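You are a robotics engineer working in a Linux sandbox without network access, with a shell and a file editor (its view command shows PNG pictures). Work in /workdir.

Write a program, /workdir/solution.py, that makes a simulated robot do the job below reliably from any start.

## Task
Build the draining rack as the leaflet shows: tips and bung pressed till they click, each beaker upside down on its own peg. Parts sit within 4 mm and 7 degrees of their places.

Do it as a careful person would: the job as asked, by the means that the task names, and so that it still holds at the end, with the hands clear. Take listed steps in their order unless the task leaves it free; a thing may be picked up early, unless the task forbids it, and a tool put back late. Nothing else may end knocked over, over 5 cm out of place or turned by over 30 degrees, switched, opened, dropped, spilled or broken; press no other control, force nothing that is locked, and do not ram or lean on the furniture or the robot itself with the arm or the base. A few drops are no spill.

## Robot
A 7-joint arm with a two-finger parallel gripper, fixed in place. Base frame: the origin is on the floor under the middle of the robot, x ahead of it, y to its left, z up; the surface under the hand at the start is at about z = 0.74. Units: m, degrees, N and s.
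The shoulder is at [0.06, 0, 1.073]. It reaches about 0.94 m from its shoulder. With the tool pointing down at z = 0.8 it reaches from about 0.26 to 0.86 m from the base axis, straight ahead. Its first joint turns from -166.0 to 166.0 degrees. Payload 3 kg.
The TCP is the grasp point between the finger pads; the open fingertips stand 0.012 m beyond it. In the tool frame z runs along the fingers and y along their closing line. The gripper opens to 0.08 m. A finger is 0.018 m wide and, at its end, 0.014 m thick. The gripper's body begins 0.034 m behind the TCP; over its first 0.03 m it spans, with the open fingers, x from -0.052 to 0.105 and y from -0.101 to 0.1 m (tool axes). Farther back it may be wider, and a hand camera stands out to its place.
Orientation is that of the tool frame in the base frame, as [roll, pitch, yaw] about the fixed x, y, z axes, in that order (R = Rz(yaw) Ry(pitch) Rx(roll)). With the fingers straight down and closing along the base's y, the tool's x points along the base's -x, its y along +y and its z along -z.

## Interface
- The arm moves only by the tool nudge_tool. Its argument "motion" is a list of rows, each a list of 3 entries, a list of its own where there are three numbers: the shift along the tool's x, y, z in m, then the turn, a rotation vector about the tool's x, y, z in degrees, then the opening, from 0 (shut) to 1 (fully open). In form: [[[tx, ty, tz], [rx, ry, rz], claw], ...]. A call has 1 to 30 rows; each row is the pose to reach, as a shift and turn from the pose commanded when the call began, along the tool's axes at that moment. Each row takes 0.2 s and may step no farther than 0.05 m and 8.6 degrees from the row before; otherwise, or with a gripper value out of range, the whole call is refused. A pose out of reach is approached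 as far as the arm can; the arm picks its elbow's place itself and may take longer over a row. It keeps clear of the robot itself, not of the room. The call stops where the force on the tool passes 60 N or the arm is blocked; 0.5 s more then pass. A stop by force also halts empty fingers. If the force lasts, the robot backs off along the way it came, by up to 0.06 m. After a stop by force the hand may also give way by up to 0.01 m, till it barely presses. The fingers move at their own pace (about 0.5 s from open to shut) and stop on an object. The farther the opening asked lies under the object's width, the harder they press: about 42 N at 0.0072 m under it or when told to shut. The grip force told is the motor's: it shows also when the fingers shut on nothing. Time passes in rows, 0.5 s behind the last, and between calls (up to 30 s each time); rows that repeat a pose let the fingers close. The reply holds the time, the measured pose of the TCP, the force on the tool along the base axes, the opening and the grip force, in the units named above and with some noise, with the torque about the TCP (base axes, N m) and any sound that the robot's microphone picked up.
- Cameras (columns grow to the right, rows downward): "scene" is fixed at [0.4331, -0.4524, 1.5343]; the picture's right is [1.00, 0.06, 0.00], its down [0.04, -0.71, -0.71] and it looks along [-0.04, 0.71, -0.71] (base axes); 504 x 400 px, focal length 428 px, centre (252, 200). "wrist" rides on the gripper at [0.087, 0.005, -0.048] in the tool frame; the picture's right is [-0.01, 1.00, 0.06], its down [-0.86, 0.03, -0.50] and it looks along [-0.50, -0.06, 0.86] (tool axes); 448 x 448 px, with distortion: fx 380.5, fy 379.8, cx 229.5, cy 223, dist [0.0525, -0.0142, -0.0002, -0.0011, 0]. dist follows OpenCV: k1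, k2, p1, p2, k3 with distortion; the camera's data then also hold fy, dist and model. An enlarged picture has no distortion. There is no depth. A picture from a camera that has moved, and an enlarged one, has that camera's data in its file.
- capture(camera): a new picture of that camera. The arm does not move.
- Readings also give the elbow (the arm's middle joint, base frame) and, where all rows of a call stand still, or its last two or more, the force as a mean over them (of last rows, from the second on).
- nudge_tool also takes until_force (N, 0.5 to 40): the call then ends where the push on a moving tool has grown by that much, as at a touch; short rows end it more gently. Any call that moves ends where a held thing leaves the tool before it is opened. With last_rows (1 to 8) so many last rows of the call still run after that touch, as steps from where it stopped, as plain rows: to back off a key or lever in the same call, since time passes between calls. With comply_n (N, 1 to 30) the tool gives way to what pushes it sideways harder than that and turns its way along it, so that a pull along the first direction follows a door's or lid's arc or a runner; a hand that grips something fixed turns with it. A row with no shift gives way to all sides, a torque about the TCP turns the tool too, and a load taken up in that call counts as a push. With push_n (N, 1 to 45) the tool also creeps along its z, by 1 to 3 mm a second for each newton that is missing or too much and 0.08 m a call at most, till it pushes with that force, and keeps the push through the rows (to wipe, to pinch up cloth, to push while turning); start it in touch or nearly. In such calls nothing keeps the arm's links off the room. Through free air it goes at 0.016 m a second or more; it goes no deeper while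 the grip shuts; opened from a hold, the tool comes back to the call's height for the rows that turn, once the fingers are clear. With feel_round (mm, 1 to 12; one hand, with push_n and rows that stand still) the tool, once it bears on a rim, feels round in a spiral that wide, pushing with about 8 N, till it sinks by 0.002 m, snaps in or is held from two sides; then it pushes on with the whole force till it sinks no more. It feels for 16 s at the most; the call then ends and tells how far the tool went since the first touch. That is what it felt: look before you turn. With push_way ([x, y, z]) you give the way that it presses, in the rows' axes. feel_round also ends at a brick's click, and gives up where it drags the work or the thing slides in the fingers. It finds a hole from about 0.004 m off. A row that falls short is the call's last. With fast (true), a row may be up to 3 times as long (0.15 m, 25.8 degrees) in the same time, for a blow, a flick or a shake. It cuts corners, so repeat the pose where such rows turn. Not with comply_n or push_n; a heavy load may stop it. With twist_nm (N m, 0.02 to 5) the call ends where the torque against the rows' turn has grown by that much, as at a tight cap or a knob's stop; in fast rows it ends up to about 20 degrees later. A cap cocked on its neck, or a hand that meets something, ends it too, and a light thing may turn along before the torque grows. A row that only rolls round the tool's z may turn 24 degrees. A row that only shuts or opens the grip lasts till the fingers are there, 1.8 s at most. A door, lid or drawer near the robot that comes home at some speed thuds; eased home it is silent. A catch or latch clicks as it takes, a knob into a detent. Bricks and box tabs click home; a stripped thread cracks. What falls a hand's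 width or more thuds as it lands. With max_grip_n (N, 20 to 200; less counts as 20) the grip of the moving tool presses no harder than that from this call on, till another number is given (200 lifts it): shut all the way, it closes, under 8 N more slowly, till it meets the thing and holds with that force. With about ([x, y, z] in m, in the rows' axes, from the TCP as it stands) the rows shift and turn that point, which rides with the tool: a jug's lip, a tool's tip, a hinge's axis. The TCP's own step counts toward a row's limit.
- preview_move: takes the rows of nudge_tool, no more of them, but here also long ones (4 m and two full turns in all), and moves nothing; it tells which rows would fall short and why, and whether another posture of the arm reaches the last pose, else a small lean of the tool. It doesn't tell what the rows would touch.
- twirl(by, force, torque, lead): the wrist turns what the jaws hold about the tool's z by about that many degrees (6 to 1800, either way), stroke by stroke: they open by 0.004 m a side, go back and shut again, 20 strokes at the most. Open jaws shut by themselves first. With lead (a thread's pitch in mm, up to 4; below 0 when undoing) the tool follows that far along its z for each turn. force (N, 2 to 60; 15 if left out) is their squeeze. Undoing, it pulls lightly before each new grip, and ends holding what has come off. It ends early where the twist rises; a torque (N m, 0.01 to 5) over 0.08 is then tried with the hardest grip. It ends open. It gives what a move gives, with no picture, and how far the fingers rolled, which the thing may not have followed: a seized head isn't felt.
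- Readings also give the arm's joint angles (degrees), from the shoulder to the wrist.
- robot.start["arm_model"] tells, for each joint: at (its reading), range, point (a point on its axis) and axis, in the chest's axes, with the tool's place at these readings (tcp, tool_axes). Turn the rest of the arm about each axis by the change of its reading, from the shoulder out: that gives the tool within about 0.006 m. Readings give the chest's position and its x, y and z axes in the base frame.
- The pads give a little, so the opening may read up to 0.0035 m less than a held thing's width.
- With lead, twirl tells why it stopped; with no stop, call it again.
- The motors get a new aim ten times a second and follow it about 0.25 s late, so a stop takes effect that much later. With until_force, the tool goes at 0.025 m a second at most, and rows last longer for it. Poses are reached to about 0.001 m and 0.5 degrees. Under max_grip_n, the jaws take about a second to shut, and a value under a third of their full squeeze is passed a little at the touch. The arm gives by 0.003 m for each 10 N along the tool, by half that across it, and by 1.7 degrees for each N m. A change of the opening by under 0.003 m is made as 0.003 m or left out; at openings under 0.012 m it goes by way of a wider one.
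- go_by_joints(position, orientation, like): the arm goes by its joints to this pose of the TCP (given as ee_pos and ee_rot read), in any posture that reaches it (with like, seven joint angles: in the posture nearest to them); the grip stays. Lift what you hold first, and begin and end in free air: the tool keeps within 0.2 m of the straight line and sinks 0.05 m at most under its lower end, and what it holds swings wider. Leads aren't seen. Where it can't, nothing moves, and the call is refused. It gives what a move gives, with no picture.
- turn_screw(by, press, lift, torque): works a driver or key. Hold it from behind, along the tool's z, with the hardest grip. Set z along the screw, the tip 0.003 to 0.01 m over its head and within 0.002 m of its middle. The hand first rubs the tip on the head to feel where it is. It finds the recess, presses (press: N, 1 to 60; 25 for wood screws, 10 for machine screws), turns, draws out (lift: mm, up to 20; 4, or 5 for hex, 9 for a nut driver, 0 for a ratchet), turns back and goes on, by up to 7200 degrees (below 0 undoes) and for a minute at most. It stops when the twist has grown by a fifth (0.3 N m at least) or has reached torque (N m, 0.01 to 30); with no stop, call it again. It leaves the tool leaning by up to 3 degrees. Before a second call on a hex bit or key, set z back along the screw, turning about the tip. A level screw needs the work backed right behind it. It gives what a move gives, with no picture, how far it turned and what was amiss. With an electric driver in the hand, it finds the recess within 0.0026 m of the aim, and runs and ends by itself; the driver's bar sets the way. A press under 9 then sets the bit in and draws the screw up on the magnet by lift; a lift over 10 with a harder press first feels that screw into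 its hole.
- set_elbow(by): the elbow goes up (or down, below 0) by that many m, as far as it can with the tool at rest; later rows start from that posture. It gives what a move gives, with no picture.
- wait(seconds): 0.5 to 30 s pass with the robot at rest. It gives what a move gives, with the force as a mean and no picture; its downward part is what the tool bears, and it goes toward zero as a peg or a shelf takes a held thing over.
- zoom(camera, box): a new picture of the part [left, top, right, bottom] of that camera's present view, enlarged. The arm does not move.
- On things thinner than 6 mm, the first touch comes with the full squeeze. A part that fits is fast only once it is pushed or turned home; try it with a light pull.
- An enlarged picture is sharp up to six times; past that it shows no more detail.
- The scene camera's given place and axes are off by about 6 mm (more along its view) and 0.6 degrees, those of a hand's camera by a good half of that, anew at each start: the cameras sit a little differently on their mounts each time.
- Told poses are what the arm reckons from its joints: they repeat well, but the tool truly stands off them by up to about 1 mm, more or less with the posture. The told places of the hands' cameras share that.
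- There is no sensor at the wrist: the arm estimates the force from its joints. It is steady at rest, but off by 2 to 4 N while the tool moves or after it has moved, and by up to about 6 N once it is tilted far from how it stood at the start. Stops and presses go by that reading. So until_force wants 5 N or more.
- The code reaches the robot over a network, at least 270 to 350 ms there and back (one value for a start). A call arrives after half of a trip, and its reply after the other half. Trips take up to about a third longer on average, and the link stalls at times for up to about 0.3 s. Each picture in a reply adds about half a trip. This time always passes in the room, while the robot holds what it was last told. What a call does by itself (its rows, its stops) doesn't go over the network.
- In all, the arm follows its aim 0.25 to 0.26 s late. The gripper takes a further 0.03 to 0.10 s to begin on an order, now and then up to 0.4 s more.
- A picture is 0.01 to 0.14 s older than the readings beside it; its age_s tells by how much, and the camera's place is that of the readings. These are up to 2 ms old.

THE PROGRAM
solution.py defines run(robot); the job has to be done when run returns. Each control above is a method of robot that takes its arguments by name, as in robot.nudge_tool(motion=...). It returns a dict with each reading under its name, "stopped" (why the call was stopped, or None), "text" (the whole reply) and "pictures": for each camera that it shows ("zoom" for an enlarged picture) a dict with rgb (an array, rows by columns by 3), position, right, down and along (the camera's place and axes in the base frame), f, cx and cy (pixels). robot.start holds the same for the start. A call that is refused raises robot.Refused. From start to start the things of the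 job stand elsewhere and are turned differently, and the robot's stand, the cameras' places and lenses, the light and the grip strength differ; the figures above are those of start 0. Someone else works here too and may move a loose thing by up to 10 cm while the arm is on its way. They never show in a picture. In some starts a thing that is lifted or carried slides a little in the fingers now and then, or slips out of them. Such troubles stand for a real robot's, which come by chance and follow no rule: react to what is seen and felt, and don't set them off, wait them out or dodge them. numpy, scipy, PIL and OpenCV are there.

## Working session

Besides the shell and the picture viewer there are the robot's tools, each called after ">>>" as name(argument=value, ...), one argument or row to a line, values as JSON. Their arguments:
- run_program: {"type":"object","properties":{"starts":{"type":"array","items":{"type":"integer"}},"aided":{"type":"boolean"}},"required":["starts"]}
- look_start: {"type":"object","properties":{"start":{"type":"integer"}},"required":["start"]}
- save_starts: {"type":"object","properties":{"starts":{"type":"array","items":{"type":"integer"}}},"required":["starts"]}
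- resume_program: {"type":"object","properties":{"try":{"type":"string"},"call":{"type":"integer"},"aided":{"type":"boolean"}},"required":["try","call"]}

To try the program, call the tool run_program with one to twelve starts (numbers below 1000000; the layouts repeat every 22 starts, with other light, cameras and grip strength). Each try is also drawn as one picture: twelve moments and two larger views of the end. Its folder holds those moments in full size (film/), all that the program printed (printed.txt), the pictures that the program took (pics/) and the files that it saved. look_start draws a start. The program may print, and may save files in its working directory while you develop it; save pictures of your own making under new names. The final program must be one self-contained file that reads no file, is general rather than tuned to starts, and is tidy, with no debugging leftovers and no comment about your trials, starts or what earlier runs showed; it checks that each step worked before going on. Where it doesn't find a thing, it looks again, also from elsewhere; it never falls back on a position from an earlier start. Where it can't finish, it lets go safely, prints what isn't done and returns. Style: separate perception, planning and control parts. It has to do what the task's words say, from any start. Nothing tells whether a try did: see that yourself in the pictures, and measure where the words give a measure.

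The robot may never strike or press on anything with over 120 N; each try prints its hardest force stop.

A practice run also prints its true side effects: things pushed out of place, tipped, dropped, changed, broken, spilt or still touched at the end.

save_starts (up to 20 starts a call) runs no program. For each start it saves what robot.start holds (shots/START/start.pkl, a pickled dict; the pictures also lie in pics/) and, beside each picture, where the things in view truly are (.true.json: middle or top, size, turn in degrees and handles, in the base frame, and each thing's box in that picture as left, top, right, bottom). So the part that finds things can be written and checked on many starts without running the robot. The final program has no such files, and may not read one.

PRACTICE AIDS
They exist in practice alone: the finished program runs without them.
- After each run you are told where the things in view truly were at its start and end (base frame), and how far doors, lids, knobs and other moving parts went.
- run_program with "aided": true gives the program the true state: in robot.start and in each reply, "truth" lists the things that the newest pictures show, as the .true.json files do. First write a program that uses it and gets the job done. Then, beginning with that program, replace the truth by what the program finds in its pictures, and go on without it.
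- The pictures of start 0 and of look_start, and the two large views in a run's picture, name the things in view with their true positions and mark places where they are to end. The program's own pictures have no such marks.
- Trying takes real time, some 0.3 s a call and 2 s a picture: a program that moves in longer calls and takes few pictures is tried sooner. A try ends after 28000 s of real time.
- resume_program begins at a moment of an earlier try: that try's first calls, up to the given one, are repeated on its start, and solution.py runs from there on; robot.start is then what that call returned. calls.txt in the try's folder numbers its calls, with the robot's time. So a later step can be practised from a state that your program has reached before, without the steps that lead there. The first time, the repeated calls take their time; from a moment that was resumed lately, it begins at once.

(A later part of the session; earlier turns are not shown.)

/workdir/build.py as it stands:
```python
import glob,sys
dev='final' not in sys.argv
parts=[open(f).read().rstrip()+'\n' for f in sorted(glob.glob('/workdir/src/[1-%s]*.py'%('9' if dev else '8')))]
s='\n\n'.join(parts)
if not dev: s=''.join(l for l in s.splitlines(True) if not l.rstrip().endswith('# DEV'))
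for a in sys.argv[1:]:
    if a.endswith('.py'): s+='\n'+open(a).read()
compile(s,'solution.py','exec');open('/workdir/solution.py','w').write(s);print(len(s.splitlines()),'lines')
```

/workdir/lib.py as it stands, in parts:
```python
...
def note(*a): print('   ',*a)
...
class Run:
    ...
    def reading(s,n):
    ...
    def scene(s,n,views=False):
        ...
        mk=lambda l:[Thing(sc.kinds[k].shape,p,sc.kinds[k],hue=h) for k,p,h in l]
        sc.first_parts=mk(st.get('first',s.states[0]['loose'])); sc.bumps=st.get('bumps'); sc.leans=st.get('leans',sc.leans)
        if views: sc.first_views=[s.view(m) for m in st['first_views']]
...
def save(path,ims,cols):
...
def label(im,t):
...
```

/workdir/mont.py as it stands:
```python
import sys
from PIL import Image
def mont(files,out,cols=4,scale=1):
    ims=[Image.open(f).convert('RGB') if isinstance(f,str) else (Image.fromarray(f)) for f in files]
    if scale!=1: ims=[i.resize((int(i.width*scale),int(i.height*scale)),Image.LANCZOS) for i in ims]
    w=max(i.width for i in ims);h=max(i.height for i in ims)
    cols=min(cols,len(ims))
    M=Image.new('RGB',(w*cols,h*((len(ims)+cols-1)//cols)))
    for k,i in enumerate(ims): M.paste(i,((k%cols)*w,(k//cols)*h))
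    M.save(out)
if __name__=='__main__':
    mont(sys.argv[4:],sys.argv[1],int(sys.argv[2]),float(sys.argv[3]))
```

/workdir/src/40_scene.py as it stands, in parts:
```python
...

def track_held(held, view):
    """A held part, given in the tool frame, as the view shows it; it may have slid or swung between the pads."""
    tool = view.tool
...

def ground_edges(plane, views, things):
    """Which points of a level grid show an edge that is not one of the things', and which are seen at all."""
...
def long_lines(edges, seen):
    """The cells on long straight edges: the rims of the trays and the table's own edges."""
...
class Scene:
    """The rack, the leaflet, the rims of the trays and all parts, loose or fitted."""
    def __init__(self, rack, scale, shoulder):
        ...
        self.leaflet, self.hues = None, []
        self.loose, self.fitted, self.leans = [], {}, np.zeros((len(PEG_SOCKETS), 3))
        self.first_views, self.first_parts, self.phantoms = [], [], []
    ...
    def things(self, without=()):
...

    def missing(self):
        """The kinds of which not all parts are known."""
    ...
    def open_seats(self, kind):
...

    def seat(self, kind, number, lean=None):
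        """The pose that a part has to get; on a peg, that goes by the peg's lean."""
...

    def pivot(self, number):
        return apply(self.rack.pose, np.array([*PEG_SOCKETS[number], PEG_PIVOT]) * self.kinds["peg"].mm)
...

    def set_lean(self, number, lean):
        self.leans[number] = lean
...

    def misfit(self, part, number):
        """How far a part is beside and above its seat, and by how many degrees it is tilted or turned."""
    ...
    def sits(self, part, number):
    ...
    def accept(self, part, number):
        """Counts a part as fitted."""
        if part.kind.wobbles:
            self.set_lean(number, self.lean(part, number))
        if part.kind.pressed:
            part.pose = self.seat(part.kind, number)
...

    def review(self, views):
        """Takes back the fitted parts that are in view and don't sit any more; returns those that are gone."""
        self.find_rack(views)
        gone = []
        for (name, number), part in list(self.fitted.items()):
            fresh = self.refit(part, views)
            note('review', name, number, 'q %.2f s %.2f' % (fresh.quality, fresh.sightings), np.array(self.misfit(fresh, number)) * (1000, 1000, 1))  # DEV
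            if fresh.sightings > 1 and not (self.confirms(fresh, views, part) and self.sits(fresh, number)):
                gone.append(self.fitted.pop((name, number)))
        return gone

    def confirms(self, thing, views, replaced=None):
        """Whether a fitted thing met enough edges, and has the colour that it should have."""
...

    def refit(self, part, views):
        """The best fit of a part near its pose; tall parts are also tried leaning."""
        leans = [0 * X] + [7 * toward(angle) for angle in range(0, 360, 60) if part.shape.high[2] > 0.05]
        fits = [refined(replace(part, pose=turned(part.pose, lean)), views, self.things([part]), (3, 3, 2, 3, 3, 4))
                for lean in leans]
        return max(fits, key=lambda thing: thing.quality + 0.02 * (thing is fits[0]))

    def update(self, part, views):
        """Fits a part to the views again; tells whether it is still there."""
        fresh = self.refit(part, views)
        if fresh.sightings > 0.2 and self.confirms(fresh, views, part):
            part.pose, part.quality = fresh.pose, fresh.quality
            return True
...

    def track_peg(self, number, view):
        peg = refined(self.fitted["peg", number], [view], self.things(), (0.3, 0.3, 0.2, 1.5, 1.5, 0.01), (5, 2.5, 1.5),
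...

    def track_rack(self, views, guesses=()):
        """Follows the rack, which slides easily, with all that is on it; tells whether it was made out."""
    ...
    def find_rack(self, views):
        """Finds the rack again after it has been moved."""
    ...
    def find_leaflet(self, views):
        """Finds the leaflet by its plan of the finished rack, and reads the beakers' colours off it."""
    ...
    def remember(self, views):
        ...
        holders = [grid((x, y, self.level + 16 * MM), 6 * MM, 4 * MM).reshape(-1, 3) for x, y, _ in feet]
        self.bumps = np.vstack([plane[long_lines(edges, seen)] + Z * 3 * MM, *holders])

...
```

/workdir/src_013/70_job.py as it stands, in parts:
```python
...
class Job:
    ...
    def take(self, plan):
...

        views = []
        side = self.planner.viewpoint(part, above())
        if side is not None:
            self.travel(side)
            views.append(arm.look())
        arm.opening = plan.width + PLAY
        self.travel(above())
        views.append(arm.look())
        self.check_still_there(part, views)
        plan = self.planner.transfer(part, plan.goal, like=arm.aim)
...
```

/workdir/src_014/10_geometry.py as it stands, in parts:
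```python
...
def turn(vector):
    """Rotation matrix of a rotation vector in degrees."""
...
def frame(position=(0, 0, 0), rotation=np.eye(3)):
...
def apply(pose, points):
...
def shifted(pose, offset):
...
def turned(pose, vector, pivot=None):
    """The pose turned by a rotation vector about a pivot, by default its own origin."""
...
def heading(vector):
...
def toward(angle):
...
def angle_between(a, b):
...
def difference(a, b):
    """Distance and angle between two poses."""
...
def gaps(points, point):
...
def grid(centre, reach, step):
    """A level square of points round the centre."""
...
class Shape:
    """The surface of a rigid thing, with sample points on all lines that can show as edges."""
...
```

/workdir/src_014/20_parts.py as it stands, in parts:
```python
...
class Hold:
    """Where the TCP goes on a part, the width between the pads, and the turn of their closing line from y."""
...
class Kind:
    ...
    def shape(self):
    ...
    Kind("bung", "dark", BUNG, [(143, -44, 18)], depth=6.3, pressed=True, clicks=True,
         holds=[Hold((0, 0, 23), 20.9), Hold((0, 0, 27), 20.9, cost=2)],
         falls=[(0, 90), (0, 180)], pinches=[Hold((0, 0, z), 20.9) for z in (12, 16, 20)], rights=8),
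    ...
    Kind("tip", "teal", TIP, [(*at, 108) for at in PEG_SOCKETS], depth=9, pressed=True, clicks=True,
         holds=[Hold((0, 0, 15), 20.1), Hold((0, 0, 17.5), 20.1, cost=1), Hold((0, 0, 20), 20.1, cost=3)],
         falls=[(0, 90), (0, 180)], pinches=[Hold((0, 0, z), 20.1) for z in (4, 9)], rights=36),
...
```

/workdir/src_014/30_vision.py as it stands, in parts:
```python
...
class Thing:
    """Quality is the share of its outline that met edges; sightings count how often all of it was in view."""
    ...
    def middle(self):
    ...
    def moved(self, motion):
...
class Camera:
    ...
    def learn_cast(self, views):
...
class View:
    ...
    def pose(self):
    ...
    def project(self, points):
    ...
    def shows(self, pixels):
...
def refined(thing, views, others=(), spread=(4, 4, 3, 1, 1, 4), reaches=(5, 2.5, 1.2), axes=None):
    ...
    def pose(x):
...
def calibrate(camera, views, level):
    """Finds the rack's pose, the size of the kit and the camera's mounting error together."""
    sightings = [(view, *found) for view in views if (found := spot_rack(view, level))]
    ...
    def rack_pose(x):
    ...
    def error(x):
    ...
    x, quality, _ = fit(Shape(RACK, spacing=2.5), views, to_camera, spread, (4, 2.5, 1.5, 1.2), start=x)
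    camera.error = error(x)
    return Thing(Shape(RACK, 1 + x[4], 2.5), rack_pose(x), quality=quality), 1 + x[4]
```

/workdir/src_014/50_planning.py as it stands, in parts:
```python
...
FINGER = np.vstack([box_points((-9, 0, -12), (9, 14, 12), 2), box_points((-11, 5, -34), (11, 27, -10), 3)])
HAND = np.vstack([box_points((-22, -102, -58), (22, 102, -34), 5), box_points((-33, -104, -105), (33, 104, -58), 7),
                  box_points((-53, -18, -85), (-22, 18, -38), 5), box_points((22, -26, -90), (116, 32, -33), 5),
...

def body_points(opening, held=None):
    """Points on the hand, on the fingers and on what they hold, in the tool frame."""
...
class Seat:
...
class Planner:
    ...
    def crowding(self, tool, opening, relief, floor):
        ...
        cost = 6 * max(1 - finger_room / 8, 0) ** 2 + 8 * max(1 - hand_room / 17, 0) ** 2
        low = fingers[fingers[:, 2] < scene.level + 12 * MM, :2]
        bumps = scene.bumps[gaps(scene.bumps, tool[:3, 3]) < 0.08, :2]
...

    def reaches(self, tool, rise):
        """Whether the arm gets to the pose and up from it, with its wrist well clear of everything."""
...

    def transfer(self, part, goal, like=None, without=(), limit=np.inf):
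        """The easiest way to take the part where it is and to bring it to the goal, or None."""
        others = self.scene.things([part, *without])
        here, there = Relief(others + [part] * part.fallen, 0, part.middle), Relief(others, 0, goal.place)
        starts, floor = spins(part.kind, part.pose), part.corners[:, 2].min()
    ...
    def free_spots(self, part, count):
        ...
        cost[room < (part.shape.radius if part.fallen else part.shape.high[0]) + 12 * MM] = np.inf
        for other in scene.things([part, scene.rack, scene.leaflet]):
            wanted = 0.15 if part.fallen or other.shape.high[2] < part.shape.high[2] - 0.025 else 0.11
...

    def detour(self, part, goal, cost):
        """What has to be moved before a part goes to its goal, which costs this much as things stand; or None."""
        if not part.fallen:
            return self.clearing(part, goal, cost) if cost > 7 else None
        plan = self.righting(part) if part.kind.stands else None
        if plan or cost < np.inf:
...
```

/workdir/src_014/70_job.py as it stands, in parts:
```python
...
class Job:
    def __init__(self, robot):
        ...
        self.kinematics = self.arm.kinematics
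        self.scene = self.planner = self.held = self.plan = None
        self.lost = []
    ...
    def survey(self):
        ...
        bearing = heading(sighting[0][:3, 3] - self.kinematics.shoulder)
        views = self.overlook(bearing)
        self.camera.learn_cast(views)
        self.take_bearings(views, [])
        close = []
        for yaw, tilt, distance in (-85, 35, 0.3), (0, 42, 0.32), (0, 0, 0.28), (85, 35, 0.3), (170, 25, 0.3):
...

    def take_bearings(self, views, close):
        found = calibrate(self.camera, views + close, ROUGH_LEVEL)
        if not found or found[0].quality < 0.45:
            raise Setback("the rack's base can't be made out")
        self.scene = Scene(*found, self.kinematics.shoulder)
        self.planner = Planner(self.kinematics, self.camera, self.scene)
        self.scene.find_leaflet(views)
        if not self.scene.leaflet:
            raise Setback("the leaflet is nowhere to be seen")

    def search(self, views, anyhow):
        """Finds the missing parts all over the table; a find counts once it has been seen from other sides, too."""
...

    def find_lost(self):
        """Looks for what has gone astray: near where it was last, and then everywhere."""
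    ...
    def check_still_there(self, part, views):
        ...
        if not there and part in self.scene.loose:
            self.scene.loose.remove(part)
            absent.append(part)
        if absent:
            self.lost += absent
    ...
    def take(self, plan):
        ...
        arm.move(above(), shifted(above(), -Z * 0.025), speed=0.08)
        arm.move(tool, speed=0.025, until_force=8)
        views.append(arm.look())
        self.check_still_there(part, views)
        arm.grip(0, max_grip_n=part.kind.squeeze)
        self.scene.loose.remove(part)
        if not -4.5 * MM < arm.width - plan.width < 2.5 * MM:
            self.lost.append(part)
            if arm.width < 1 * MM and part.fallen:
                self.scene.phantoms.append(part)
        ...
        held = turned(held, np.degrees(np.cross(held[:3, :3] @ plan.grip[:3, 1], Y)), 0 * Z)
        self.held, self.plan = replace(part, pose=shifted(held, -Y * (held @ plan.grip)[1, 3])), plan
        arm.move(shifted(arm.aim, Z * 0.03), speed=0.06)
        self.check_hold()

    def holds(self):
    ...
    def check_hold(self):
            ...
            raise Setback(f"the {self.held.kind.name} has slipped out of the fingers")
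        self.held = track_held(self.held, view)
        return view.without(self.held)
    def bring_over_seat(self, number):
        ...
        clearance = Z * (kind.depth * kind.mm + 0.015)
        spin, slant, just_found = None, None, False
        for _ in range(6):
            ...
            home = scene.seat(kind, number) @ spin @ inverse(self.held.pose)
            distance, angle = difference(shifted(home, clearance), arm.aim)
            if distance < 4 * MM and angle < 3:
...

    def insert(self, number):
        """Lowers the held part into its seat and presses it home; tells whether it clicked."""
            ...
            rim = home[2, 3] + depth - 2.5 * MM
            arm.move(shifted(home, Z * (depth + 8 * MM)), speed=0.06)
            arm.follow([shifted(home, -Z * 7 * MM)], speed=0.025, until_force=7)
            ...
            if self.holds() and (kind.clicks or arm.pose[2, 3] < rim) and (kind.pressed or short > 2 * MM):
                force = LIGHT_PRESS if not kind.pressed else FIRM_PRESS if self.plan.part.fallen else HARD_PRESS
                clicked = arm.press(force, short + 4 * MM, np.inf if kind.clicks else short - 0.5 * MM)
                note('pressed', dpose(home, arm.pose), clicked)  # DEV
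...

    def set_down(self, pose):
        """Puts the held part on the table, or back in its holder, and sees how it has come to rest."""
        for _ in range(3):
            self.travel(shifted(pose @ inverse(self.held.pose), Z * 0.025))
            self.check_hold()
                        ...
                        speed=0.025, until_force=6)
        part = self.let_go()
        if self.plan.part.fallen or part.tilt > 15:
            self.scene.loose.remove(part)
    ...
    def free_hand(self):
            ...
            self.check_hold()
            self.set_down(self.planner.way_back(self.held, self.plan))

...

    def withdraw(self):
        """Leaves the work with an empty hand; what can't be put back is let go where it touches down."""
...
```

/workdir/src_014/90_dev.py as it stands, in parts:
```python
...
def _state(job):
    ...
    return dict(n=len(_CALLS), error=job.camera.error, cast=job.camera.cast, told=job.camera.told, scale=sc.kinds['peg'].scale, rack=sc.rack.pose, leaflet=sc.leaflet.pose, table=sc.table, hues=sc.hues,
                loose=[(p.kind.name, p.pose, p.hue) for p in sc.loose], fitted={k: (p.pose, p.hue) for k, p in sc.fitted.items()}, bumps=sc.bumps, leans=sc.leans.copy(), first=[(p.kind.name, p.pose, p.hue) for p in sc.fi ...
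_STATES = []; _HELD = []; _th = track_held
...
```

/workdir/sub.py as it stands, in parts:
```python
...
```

View /tmp/s.png

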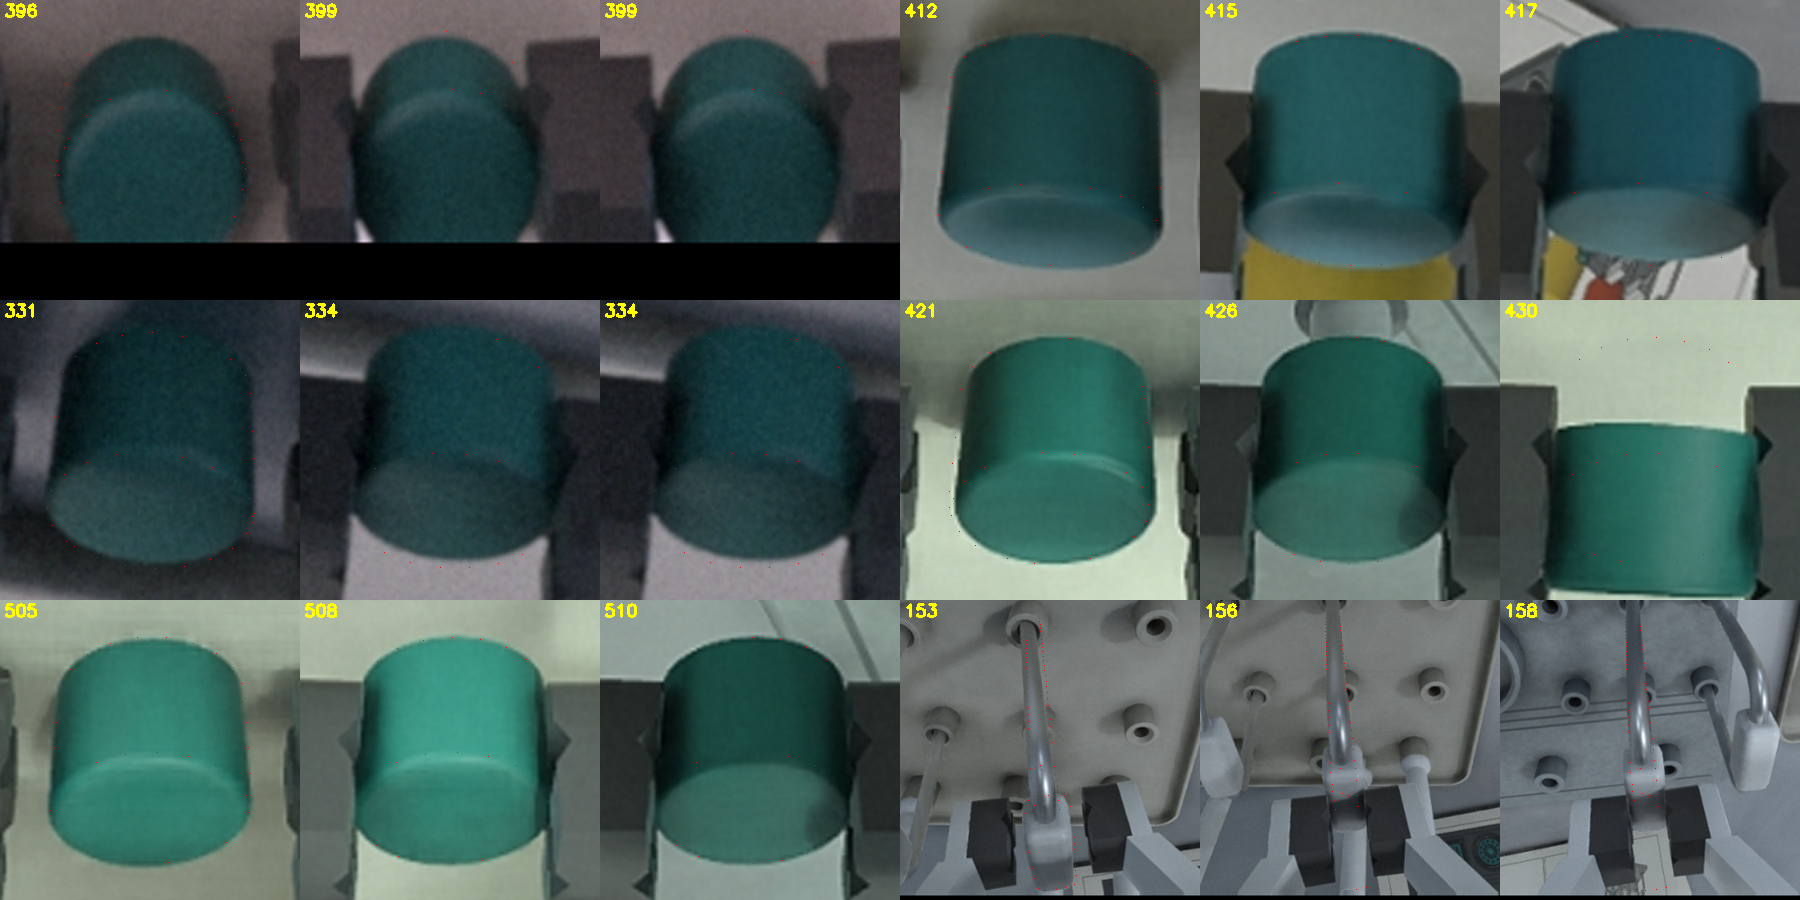

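```bash
cd /workdir && python3 - <<'E'
from sub import *
# B: in-hand tracker
between('40','def track_held(held, view):','def ground_edges','''def track_held(held, view, taken, first_view):
    """A held part, given in the tool frame, as the view shows it; it may have slid or swung between the pads.

    A slip counts for less if it would also have fitted the first view, which shows the part as it was taken.
    """
    tool, first_tool, tight = view.tool, first_view.tool, (0.5, 0.6, 0.3, 0.4, 0.5, 0.6)
    axes = frame(tool[:3, 3], tool_rotation(heading(tool[:3, 1]) - 90))

    def fitted(x, z, swing, spread):
        start = axes @ frame(MM * np.array([x, 0, z]), turn(Y * swing)) @ inverse(axes)
        return refined(held.moved(start @ tool), [view], (), spread, (4, 2.5, 2), axes).moved(inverse(tool))

    def at_first(slip):
        return refined(taken.moved(first_tool @ slip @ inverse(first_tool)), [first_view], (), tight, (2.5, 2)).quality

    def best(slips, spread):
        options = [(0, 0, 0, steady)]
        for part in (fitted(*slip, spread) for slip in slips):
            if part.quality > steady.quality:
                slip = part.pose @ inverse(steady.pose)
                distance, angle = difference(np.eye(4), slip)
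                doubt = max(at_first(slip) - usual + 0.05, 0) + 0.002 * (distance / MM + angle / 2)
                options.append((part.quality - doubt, distance, angle, part))
        return max(options, key=lambda option: option[0])

    steady, usual = fitted(0, 0, 0, tight), at_first(np.eye(4))
    sliding, distance, _, slid = best([(0, z, 0) for z in range(-4, 17, 4)], (0.4, 0.6, 3, 0.4, 0.7, 0.6))
    swinging, _, angle, swung = best(itertools.product((0, -5, 5), (0, 6), range(-20, 21, 10)), (2, 0.6, 3, 0.7, 5, 1))
    scores = [steady.quality if steady.sightings > 0.08 else 1,
              sliding - (0.025 if distance > 2.5 * MM else 0.1), swinging - (0.14 if angle > 5 else 0.25)]
    note('hand', held.kind.name, np.argmax(scores), 'w %.1f r %.2f' % (view.opening * 1000, usual), *['| %s q %.2f' % (dpose(held.pose, t.pose), t.quality) for t in (steady, slid, swung)])  # DEV
    return (steady, slid, swung)[np.argmax(scores)]


''')
# F: leans
sub('40','self.loose, self.fitted, self.leans = [], {}, np.zeros((len(PEG_SOCKETS), 3))','self.loose, self.fitted = [], {}')
between('40','    def seat(self, kind, number, lean=None):','    def pivot(','''    def seat(self, kind, number, lean=(0, 0, 0)):
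        """The pose that a part has to get; a peg, and what is on it, may lean."""
        seat = self.rack.pose @ frame(np.array(kind.seats[number]) * kind.mm)
        return turned(seat, lean, self.pivot(number)) if kind.wobbles else seat

    def to_come(self, kind):
        """The parts that are yet to be fitted before those of this kind, each in its seat."""
        earlier = itertools.takewhile(lambda other: other is not kind, self.kinds.values())
        return [Thing(other.shape, self.seat(other, number), other)
                for other in earlier for number in self.open_seats(other)]

''')
between('40','    def set_lean(','    def misfit(','')
sub('40','''        if part.kind.wobbles:
            self.set_lean(number, self.lean(part, number))
''','')
between('40','    def track_peg(','    def track_rack(','''    def peg_lean(self, number, view):
        peg = refined(self.fitted["peg", number], [view], self.things(), (0.3, 0.3, 0.2, 1.5, 1.5, 0.01),
                      (5, 2.5, 1.5), frame(self.pivot(number)))
        note('peg', self.lean(peg, number), 'q %.2f' % peg.quality)  # DEV
        return self.lean(peg, number)

''')
# G: review
between('40','    def review(self, views):','    def confirms(','''    def review(self, views):
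        """Counts the fitted parts as loose again that don't seem to sit; a part vouches for those under it."""
        self.find_rack(views)
        uppermost = {part.kind.seats[key[1]][:2]: key for key, part in self.fitted.items()}
        for name, number in uppermost.values():
            part = self.fitted[name, number]
            fresh = self.refit(part, views)
            note('review', name, number, 'q %.2f s %.2f' % (fresh.quality, fresh.sightings), np.array(self.misfit(fresh, number)) * (1000, 1000, 1))  # DEV
            if fresh.sightings > 1 and not (self.confirms(fresh, views, part) and self.sits(fresh, number)):
                self.loose.append(self.fitted.pop((name, number)))

''')
# H: refit
between('40','    def refit(self, part, views):','    def update(','''    def refit(self, part, views):
        """The best fit of a part near its pose; tall parts are also tried leaning, and poor fits shifted."""
        def fitted(pose):
            return refined(replace(part, pose=pose), views, self.things([part]), (3, 3, 2, 3, 3, 4))
        sides = [toward(angle) for angle in range(0, 360, 60)]
        first = fitted(part.pose)
        fits = [first] + [fitted(turned(part.pose, 7 * side)) for side in sides if part.shape.high[2] > 0.05]
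        best = max(fits, key=lambda thing: thing.quality + 0.02 * (thing is first))
        fits = [best] + [fitted(shifted(part.pose, 8 * MM * side)) for side in sides if best.quality < 0.55]
        return max(fits, key=lambda thing: thing.quality + 0.1 * (thing is best))

''')
sub('40','plane[long_lines(edges, seen)] + Z * 3 * MM','plane[long_lines(edges, seen)] + Z * 5.4 * MM')
# C: holds
sub('20','''         holds=[Hold((0, 0, 15), 20.1), Hold((0, 0, 17.5), 20.1, cost=1), Hold((0, 0, 20), 20.1, cost=3)],''',
'''         holds=[Hold((0, 0, 15), 20.1), Hold((0, 0, 17.5), 20.1, cost=1), Hold((3.5, 0, 15), 20.1, cost=2.5),
                Hold((0, 0, 20), 20.1, cost=3), Hold((0, 0, 22), 20.1, cost=7)],''')
sub('20','holds=[Hold((0, 0, 23), 20.9), Hold((0, 0, 27), 20.9, cost=2)]','holds=[Hold((0, 0, 25), 20.9), Hold((0, 0, 28), 20.9, cost=2)]')
between('50','        low = fingers[fingers[:, 2] < scene.level + 12 * MM, :2]','    def reaches(','''        return cost + 2 * np.linalg.norm(np.exp(-0.5 * (finger_gaps(tool, opening, scene.bumps) / (3 * MM)) ** 2))

''')
sub('50','''def body_points(''','''def finger_gaps(tool, opening, points):
    """How far the points nearby are from where the fingers pass as they shut; under the fingertips it counts triple."""
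    x, y, z = apply(inverse(tool), points[gaps(points, tool[:3, 3]) < 0.08]).T
    across = np.maximum(np.abs(y) - opening / 2 - 14 * MM, (opening - PLAY) / 2 - np.abs(y))
    return np.linalg.norm(np.maximum([np.abs(x) - 9 * MM, across, 3 * (z - 12 * MM)], 0), axis=0)


def body_points(''')
# D
sub('50','''    def transfer(self, part, goal, like=None, without=(), limit=np.inf):
        """The easiest way to take the part where it is and to bring it to the goal, or None."""
        others = self.scene.things([part, *without])
''','''    def transfer(self, part, goal, like=None, without=(), also=(), limit=np.inf):
        """The easiest way to take the part where it is and to bring it to the goal, or None."""
        others = [*self.scene.things([part, *without]), *also]
''')
sub('50','for other in scene.things([part, scene.rack, scene.leaflet]):','for other in scene.things([part, scene.rack, scene.leaflet]) + scene.to_come(part.kind):')
sub('50','''    def detour(self, part, goal, cost):
        """What has to be moved before a part goes to its goal, which costs this much as things stand; or None."""
        if not part.fallen:
            return self.clearing(part, goal, cost) if cost > 7 else None
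''','''    def forestalling(self, part, goal):
        """A transfer that takes away what would be hemmed in once this part is at its goal; or None."""
        scene = self.scene
        for other in scene.loose:
            coming = scene.to_come(other.kind)
            if other.kind.stands and not other.fallen and coming and gap(other.middle, goal.place) < 0.15 \\
                    and other.top[2] + 0.02 < goal.place[2] + part.shape.high[2]:
                seat = Seat(scene.seat(other.kind, scene.open_seats(other.kind)[0]))
                later = self.transfer(other, seat, without=scene.loose, also=coming)
                note('forestall', other.kind.name, other.middle * 1000, later and later.cost)  # DEV
                plan = self.parking(other) if not later or later.cost > 9 else None
                if plan and (not later or plan.cost < later.cost - 4):
                    return plan
        return None

    def detour(self, part, goal, cost):
        """What has to be moved before a part goes to its goal, which costs this much as things stand; or None."""
        if not part.fallen:
            return self.forestalling(part, goal) or (self.clearing(part, goal, cost) if cost > 7 else None)
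''')
# job
sub('70','self.scene = self.planner = self.held = self.plan = None','self.scene = self.planner = self.held = self.plan = self.grip_view = None')
between('70','        views = self.overlook(bearing)\n        self.camera.learn_cast','        close = []','''        views = []
        for offset in 0, 8, -8:
            views += self.overlook(bearing + offset)
            self.camera.learn_cast(views)
            if self.take_bearings(views, []):
                break
        else:
            raise Setback("the rack's base or the leaflet can't be made out")
''')
between('70','    def take_bearings(','    def search(','''    def take_bearings(self, views, close):
        """Sets up the scene if the views show the rack and the leaflet; tells whether they do."""
        found = calibrate(self.camera, views + close, ROUGH_LEVEL)
        if found:
            scene = Scene(*found, self.kinematics.shoulder)
            scene.find_leaflet(views)
            if scene.leaflet:
                self.scene, self.planner = scene, Planner(self.kinematics, self.camera, scene)
        return self.scene is not None

''')
sub('30','''    camera.error = error(x)
    return Thing(Shape(RACK, 1 + x[4], 2.5), rack_pose(x), quality=quality), 1 + x[4]''','''    if quality < 0.45:
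        return None
    camera.error = error(x)
    return Thing(Shape(RACK, 1 + x[4], 2.5), rack_pose(x)), 1 + x[4]''')
sub('30','"""Finds the rack\'s pose, the size of the kit and the camera\'s mounting error together."""','"""Finds the rack, the size of the kit and the camera\'s mounting error together; None if it can\'t."""')
sub('70','''        arm.move(tool, speed=0.025, until_force=8)
        views.append(arm.look())
        self.check_still_there(part, views)
        arm.grip(0, max_grip_n=part.kind.squeeze)
        self.scene.loose.remove(part)
        if not -4.5 * MM < arm.width - plan.width < 2.5 * MM:
            self.lost.append(part)
''','''        if not arm.follow([tool], speed=0.025, until_force=8):
            self.scene.add_bumps(apply(arm.pose, finger_points(arm.opening, FINGERTIP)))
            self.lose(part)
            raise Setback(f"the fingers met something on their way to the {part.kind.name}")
        self.grip_view = arm.look()
        self.check_still_there(part, views + [self.grip_view])
        self.grasp(plan)
        arm.move(shifted(arm.aim, Z * 0.03), speed=0.06)
        self.check_hold()

    def grasp(self, plan):
        """Shuts the fingers, and sees by their opening that they have the part and nothing else."""
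        arm, part = self.arm, plan.part
        arm.grip(0, max_grip_n=part.kind.squeeze)
        if not -4.5 * MM < arm.width - plan.width < (2.5 if part.fallen else 1.2) * MM:
            self.lose(part)
            if arm.width > plan.width:
                self.scene.add_bumps(apply(arm.pose, finger_points(arm.width, FINGERTIP)))
''')
sub('70','''        self.held, self.plan = replace(part, pose=shifted(held, -Y * (held @ plan.grip)[1, 3])), plan
        arm.move(shifted(arm.aim, Z * 0.03), speed=0.06)
        self.check_hold()
''','''        self.scene.loose.remove(part)
        self.held, self.plan = replace(part, pose=shifted(held, -Y * (held @ plan.grip)[1, 3])), plan
''')
sub('70','''    def find_lost(self):''','''    def lose(self, part):
        """Has a loose part looked for anew."""
        self.scene.loose.remove(part)
        self.lost.append(part)

    def find_lost(self):''')
sub('70','''            self.scene.loose.remove(part)
            self.lost.append(part)
            self.find_lost()''','''            self.lose(part)
            self.find_lost()''')
sub('70','''        scene.loose.remove(part)
        self.lost.append(part)
        raise Setback(f"there is no room''','''        self.lose(part)
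        raise Setback(f"there is no room''')
sub('70','track_held(self.held, view)','track_held(self.held, view, self.plan.part, self.grip_view)')
sub('40','''    def missing(self):''','''    def add_bumps(self, points):
        self.bumps = np.vstack([self.bumps, points])

    def missing(self):''')
sub('50','''HAND = np.vstack(''','''FINGERTIP = box_points((-9, 0, 12), (9, 14, 12), 5)
HAND = np.vstack(''')
between('70','        spin, slant, just_found = None, None, False','            distance, angle = difference(shifted(home, clearance)','''        spin, slant, just_found, lean = None, None, False, np.zeros(3)
        for _ in range(6):
            if slant is None or angle_between(slant, self.held.pose[:3, 2]) > 3:
                end = self.planner.reorient(self.held, scene.seat(kind, number), self.plan.width)
                if end is None:
                    raise Setback(f"the {kind.name} can't be fitted as it sits in the hand")
                spin, slant = inverse(scene.seat(kind, number)) @ end, self.held.pose[:3, 2]
            self.travel(shifted(scene.seat(kind, number, lean) @ spin @ inverse(self.held.pose), clearance))
            view = self.check_hold()
            if not (scene.track_rack([view]) or just_found):
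                self.find_rack()
                slant, just_found = None, True
                continue
            if kind.name == "tip":
                lean = scene.peg_lean(number, view)
            home = scene.seat(kind, number, lean) @ spin @ inverse(self.held.pose)
''')
sub('70','''arm.move(shifted(home, Z * (depth + 8 * MM)), speed=0.06)''','''arm.move(shifted(home, Z * (depth + 11 * MM)), speed=0.06)''')
sub('70','''                force = LIGHT_PRESS if not kind.pressed else FIRM_PRESS if self.plan.part.fallen else HARD_PRESS
                clicked = arm.press(force, short''','''                clicked = arm.press(self.bearable(), short''')
sub('70','''    def insert(self, number):''','''    def bearable(self):
        """How hard the held part may be pressed; the bung must not slip, as the fingers are just over the rack."""
        if not self.held.kind.pressed:
            return LIGHT_PRESS
        if self.held.kind.name == "bung":
            return min(0.7 * self.arm.reading["finger_force"], FIRM_PRESS)
        return FIRM_PRESS if self.plan.part.fallen else HARD_PRESS

    def insert(self, number):''')
between('70','    def set_down(self, pose):','        part = self.let_go()\n        if self.plan.part.fallen','''    def set_down(self, pose, anyhow=False):
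        """Puts the held part on the table, or back in its holder, and sees how it has come to rest."""
        arm = self.arm
        for _ in range(3):
            self.travel(shifted(pose @ inverse(self.held.pose), Z * 0.03))
            self.check_hold()
            tool = pose @ inverse(self.held.pose)
            if difference(shifted(tool, Z * 0.03), arm.aim)[0] < 2 * MM:
                break
        if arm.follow([shifted(tool, Z * rise) for rise in (0.025, -0.02)], speed=0.025, until_force=6):
            raise Setback(f"the {self.held.kind.name} didn't touch down")
        note('down', dpose(tool, arm.pose))  # DEV
        if (arm.pose - tool)[2, 3] > 7 * MM:
            if not anyhow:
                self.scene.add_bumps(self.held.moved(tool).middle * (1, 1, 0) + Z * (self.scene.level + 12 * MM))
                raise Setback(f"something is in the way where the {self.held.kind.name} was to stand")
            if not (self.held.kind.stands or self.plan.part.fallen):
                arm.feel_for_hole()
''')
sub('70','self.set_down(self.planner.way_back(self.held, self.plan))','self.set_down(self.planner.way_back(self.held, self.plan), anyhow=True)')
between('70','        for _ in range(3):\n            for kind in scene.kinds.values():','    def withdraw','''        for again in range(3):
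            if again:
                scene.review(self.look_round(scene.rack.middle))
            if not self.undone():
                break
            for kind in scene.kinds.values():
                while scene.open_seats(kind):
                    self.persist(kind)

''')
sub('90',' leans=sc.leans.copy(),','')
sub('90','''def track_held(held, view):
    _HELD.append((len(_CALLS), held.kind.name, held.pose)); return _th(held, view)''','''def track_held(held, *a):
    _HELD.append((len(_CALLS), held.kind.name, held.pose)); return _th(held, *a)''')
sub('/workdir/lib.py',"; sc.leans=st.get('leans',sc.leans)","")
E
cat > hands.py <<'E'
import sys,re
for d in sys.argv[1:]:
    for l in open(d+'/dev.txt'):
        m=re.match(r'\s*\d+ hand \w+ (\d)',l)
        if m and (m[1]!='0' or float(re.findall(r'q (\d\.\d+)',l)[0])<.42): print(d[-8:],re.sub(r' +',' ',l.strip()).replace('[ ','['))
E
python3 build.py; cat t_plan.py; cat pr_head.py
```

```text
2148 lines
from lib import *
cal=pickle.load(open('cals2.pkl','rb'))
def load_scene(d):
    D=pickle.load(open(d+'/log.pkl','rb'));cam=Camera(D['start']);cam.error,P,s=cal[d];K=Kinematics(D['start'])
    S=Scene(Thing(Shape(RACK,s,2.5),P),s,K.shoulder);Q=pickle.load(open(d+'/scene.pkl','rb'))
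    S.leaflet=Thing(Shape(LEAFLET,spacing=3),Q['leaflet']);S.rims=Q['rims'];S.hues=Q['hues']
    S.loose=[Thing(S.kinds[n].shape,p,S.kinds[n],hue=h) for n,p,h in Q['things']]
    return S,Planner(K,cam,S),K
if __name__=='__main__':
  for d in sys.argv[1:]:
    S,P,K=load_scene(d);o=[];t=time.time()
    for k in S.kinds.values():
        o.append(k.name)
        for n in range(len(k.seats)):
            ps=[p for p in S.loose if p.kind is k]
            T=[x for p in ps if (x:=P.transfer(p,S.seat(k,n)))]
            if not T: o.append('NONE');p=ps[0];S.loose.remove(p)
            else:
                x=min(T,key=lambda x:x.cost);p=x.part;pit=angle_between(x.grip[:3,2],-Z)
                v=P.viewpoint(p,shifted(p.pose@x.grip,Z*.05));S.loose.remove(p)
                body=np.vstack([HAND,finger_points(x.width),apply(inverse(x.grip),k.shape.skin)])
                r=P.route(shifted(p.pose@x.grip,Z*.03),shifted(x.goal@x.grip,Z*(k.depth*MM+.015)),body,20)
                o.append('%.1f'%x.cost+('w%.0f'%(x.width*1000) if not k.round and k.name!='hoop' else '')+('p%.0f'%pit if pit>1 else '')+('V!' if v is None else '')+('R!' if r is None else '+'*(len(r)-1)))
            p.pose=S.seat(k,n);S.fitted[k.name,n]=p
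    print(d[5:],'%.0fs'%(time.time()-t),*o)
import numpy as np
from scipy.spatial.transform import Rotation as Ro
np.set_printoptions(precision=1,suppress=True)
class A:
    def __init__(s,robot): s.robot=robot; s.r=robot.start; s.claw=0; s.R=Ro.from_euler('xyz',s.r['ee_rot'],degrees=True).as_matrix()
    def go(s,d,n=2,tag='',rot=(0,0,0),**k):
        v=s.R.T@np.array(d)/1000; w=s.R.T@np.array(rot,float)
        s.r=r=s.robot.nudge_tool(motion=[[(v*(i+1)/n).tolist(),(w*(i+1)/n).tolist(),s.claw] for i in range(n)],**k)
        s.R=Ro.from_rotvec(rot,degrees=True).as_matrix()@s.R
        print(tag,np.array(r['ee_pos'])*1000,r['force'],r['wrist_torque'],r['grip_width'],r.get('heard',''),(r['stopped'] or '')[17:75])
        return r
    def ramp(s,step=1,top=50,n=30):
        for k in range(n):
            r=s.go((0,0,-step))
            if r['stopped'] or r['force'][2]>top or r.get('heard'): break
```

```bash
cd /workdir && cat > t_plan.py <<'E'
from lib import *
import lib
def dry(r,sc,verbose=False):
    job=Job.__new__(Job); job.scene=sc; job.planner=Planner(r.kin,r.camera,sc); job.lost=[]; o=[]
    lib.note=lambda *a: o.append('<%s %s>'%(a[1],'%.0f'%a[3] if a[3] else 'X')) if a[3] is None or a[3]>6 else None
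    for k in sc.kinds.values():
        o.append(k.name.upper())
        while sc.open_seats(k):
            for m in range(9):
                try: plan,n=job.next_move(k,m<5)
                except Setback as e: return o+[str(e)]
                p=plan.part; pit=angle_between(plan.grip[:3,2],-Z); h=plan.grip[:3,3]/p.kind.mm
                o.append(('park:'+p.kind.name if n is None else '')+'%.1f'%plan.cost+('p%.0f'%pit if pit>1 else '')+('h%.0f%s'%(h[2],'x'*bool(gap(h,0*h)>1)) if p.kind.name=='tip' and (h[2]>16 or gap(h,0*h)>1) else '')+('w' if plan.width<.004 else ''))
                p.pose=plan.end
                if n is not None: sc.accept(p,n); break
    return o
if __name__=='__main__':
  for d in sys.argv[1:]:
    r=Run(d)
    if not r.states: continue
    sc=r.scene(0); t=time.time()
    rim=np.abs(sc.bumps[:,2]-sc.level-.010)<.0005; sc.bumps[rim,2]+=.0024
    print(d[-7:],*dry(r,sc),'%.0fs'%(time.time()-t),flush=True)
E
(python3 t_plan.py runs/014_start{23,24,25,26,27,28} runs/013_start{1,2,3} > /tmp/a.txt 2>&1 &  python3 t_plan.py runs/014_start{29,30,32,33,35} runs/013_start{5,7,8} > /tmp/b.txt 2>&1; wait); cat /tmp/a.txt /tmp/b.txt
```

```text
start23 DISH 3.6 BUNG 6.6 GRATE 2.6p20 HOOP 1.2 3.5 2.6 POT 5.9p30 INSERT 0.9 PEG 0.2 0.0 0.1 0.0 TIP 0.9 1.1 1.4 4.0p20h17 BEAKER 0.0 1.8p10 0.1 0.0 10s
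start24 DISH 3.3 BUNG 2.2 GRATE 0.2 HOOP 1.1 2.1 2.1 POT 0.1 INSERT 0.0 PEG 0.1 0.0 0.0 0.0 TIP park:beaker0.0 0.9 1.9 park:beaker0.5 3.1p10h17 3.4p10h17 BEAKER 0.0 0.0 8.0p40 0.0 19s
start25 DISH 9.1w BUNG 2.0 GRATE 1.1 HOOP 1.1 3.4 2.6 POT 0.1 INSERT 0.9 PEG 0.1 0.0 0.1 0.0 TIP 1.4 1.2 2.6h17 6.7p10h17 BEAKER 0.0 0.0 0.0 0.0 6s
start26 DISH 6.9p10w BUNG 2.4 GRATE 2.0 HOOP <tip 17> park:tip6.8p10h20 0.4 2.2 2.1 POT 0.0 INSERT 0.0 PEG 0.0 0.0 0.4 0.0 TIP 0.9 1.1 1.9p10 4.0p10 BEAKER 0.1 7.2p30 0.0 0.0 21s
start27 DISH 3.6 BUNG park:beaker0.0 3.5p10 GRATE 0.2 HOOP 1.1 2.1 2.1 POT 0.1 INSERT 0.0 PEG 0.2 0.1 0.1 0.0 TIP 1.0 3.6 3.8p20h17 24.5p10 BEAKER 0.0 4.7p30 0.0 0.1 16s
start28 DISH 7.6p10w BUNG 3.3p10 GRATE 0.1 HOOP 1.1 3.4 2.5 POT 0.2 INSERT 0.9 PEG 0.0 0.1 0.0 0.0 TIP 1.0 7.9p20h20 park:beaker0.1 3.2 park:beaker0.0 1.0 BEAKER 0.1 0.0 1.0p10 0.0 11s
Traceback (most recent call last):
  File "/workdir/t_plan.py", line 22, in <module>
    rim=np.abs(sc.bumps[:,2]-sc.level-.010)<.0005; sc.bumps[rim,2]+=.0024
               ~~~~~~~~^^^^^
TypeError: 'NoneType' object is not subscriptable
start29 DISH 5.7p10 BUNG 3.3p10 GRATE 1.0p10 HOOP 1.3 3.6 2.7 POT 0.0 INSERT 0.9 PEG 0.0 0.1 0.1 0.0 TIP 0.9 2.8h18 park:beaker0.0 2.3h17 3.6p10h18 BEAKER 0.0 0.0 0.1 0.9p10 8s
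start30 DISH 9.0p10w BUNG 1.0 GRATE 3.5 HOOP 0.6 2.9 2.8 POT 0.0 INSERT 1.0 PEG 0.0 0.0 0.1 0.0 TIP 4.6h15x 9.1p10h22 10.6p10h22 park:beaker0.1 1.8 BEAKER 0.2 0.0 0.9p10 0.1 15s
start32 DISH 1.1 BUNG park:pot0.1 park:beaker0.1 1.0 GRATE 2.0 HOOP 1.2 2.2 2.2 POT 0.2 INSERT 0.0 PEG 0.1 0.0 0.1 0.0 TIP 1.1 2.7p10 5.8p10h20 6.4h20 BEAKER 0.0 1.0p10 0.2 0.0 12s
start33 DISH 3.2 BUNG 3.2 GRATE 0.3 HOOP 1.1 2.6 2.6 POT 0.4 INSERT 0.9 PEG 0.0 0.0 0.1 0.9p10 TIP 1.0 1.0 2.7h18 15.8p10h22 BEAKER 0.0 0.0 0.1 0.0 10s
start35 DISH 4.6w BUNG 1.1 GRATE 1.0 HOOP 0.3 2.1 2.1 POT 0.1 INSERT 0.0 PEG 0.0 0.0 0.0 0.0 TIP 1.1 0.9 1.2 park:beaker0.0 0.9 BEAKER 0.1 0.0 0.0 0.8p10 7s
Traceback (most recent call last):
  File "/workdir/t_plan.py", line 22, in <module>
    rim=np.abs(sc.bumps[:,2]-sc.level-.010)<.0005; sc.bumps[rim,2]+=.0024
               ~~~~~~~~^^^^^
TypeError: 'NoneType' object is not subscriptable
```

```bash
cd /workdir && cat > t_bump.py <<'E'
from lib import *
ims=[]
for d in sys.argv[1:]:
    r=Run(d); sc=r.scene(0,True)
    rim=np.abs(sc.bumps[:,2]-sc.level-.010)<.0005; sc.bumps[rim,2]+=.0024
    tips=sorted([p for p in sc.loose if p.kind.name=='tip'],key=lambda p:-(gaps(sc.bumps,p.middle)<.02).sum())[:2]
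    for p in tips:
        plane=grid((*p.middle[:2],sc.level+.0124),.05,.00033)
        vs=sorted([v for v in sc.first_views if v.shows(v.project(p.middle))],key=lambda v:angle_between(v.pose[:3,3]-p.middle,Z))
        for v in (vs[0],vs[-1]):
            im=cv2.remap(v.rgb,np.float32(v.project(plane)),None,cv2.INTER_CUBIC)
            for b in sc.bumps[gaps(sc.bumps,p.middle)<.07]:
                u=(b-plane[0,0])[:2]/.00033; cv2.circle(im,(int(u[0]),int(u[1])),1,(255,0,0),-1)
            cv2.circle(im,(151,151),int(10*p.kind.scale/.33),(255,255,0),1)
            ims.append(label(im,d[-2:]))
save('/tmp/s.png',ims,4)
E
python3 t_bump.py runs/014_start{27,33,30}; grep -h "TAKE tip" runs/014_start{27,33}/dev.txt
```

```text
340 TAKE tip [242.5 658.6 745.9] Seat tilt 3>1 cost 1.0 pitch 0 w 20 real 971
365 TAKE tip [244.5 592.3 745.7] Seat tilt 3>1 cost 3.5 pitch 0 w 20 real 1027
391 TAKE tip [306.1 687.8 746. ] Seat tilt 3>0 cost 3.8 pitch 20 w 20 real 1094
435 TAKE tip [272.7 449.5 742. ] Seat tilt 1>0 cost 5.4 pitch 0 w 20 real 1188
330 TAKE tip [ 74.5 493.1 744.7] Seat tilt 1>1 cost 1.0 pitch 0 w 19 real 982
354 TAKE tip [ 14.8 528.4 744.7] Seat tilt 1>0 cost 1.0 pitch 0 w 19 real 1027
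379 TAKE tip [ 49.5 612.6 748.3] Seat tilt 4>1 cost 2.7 pitch 0 w 19 real 1080
424 TAKE tip [148.9 639.7 748.7] Seat tilt 4>0 cost 4.1 pitch 0 w 19 real 1174
```

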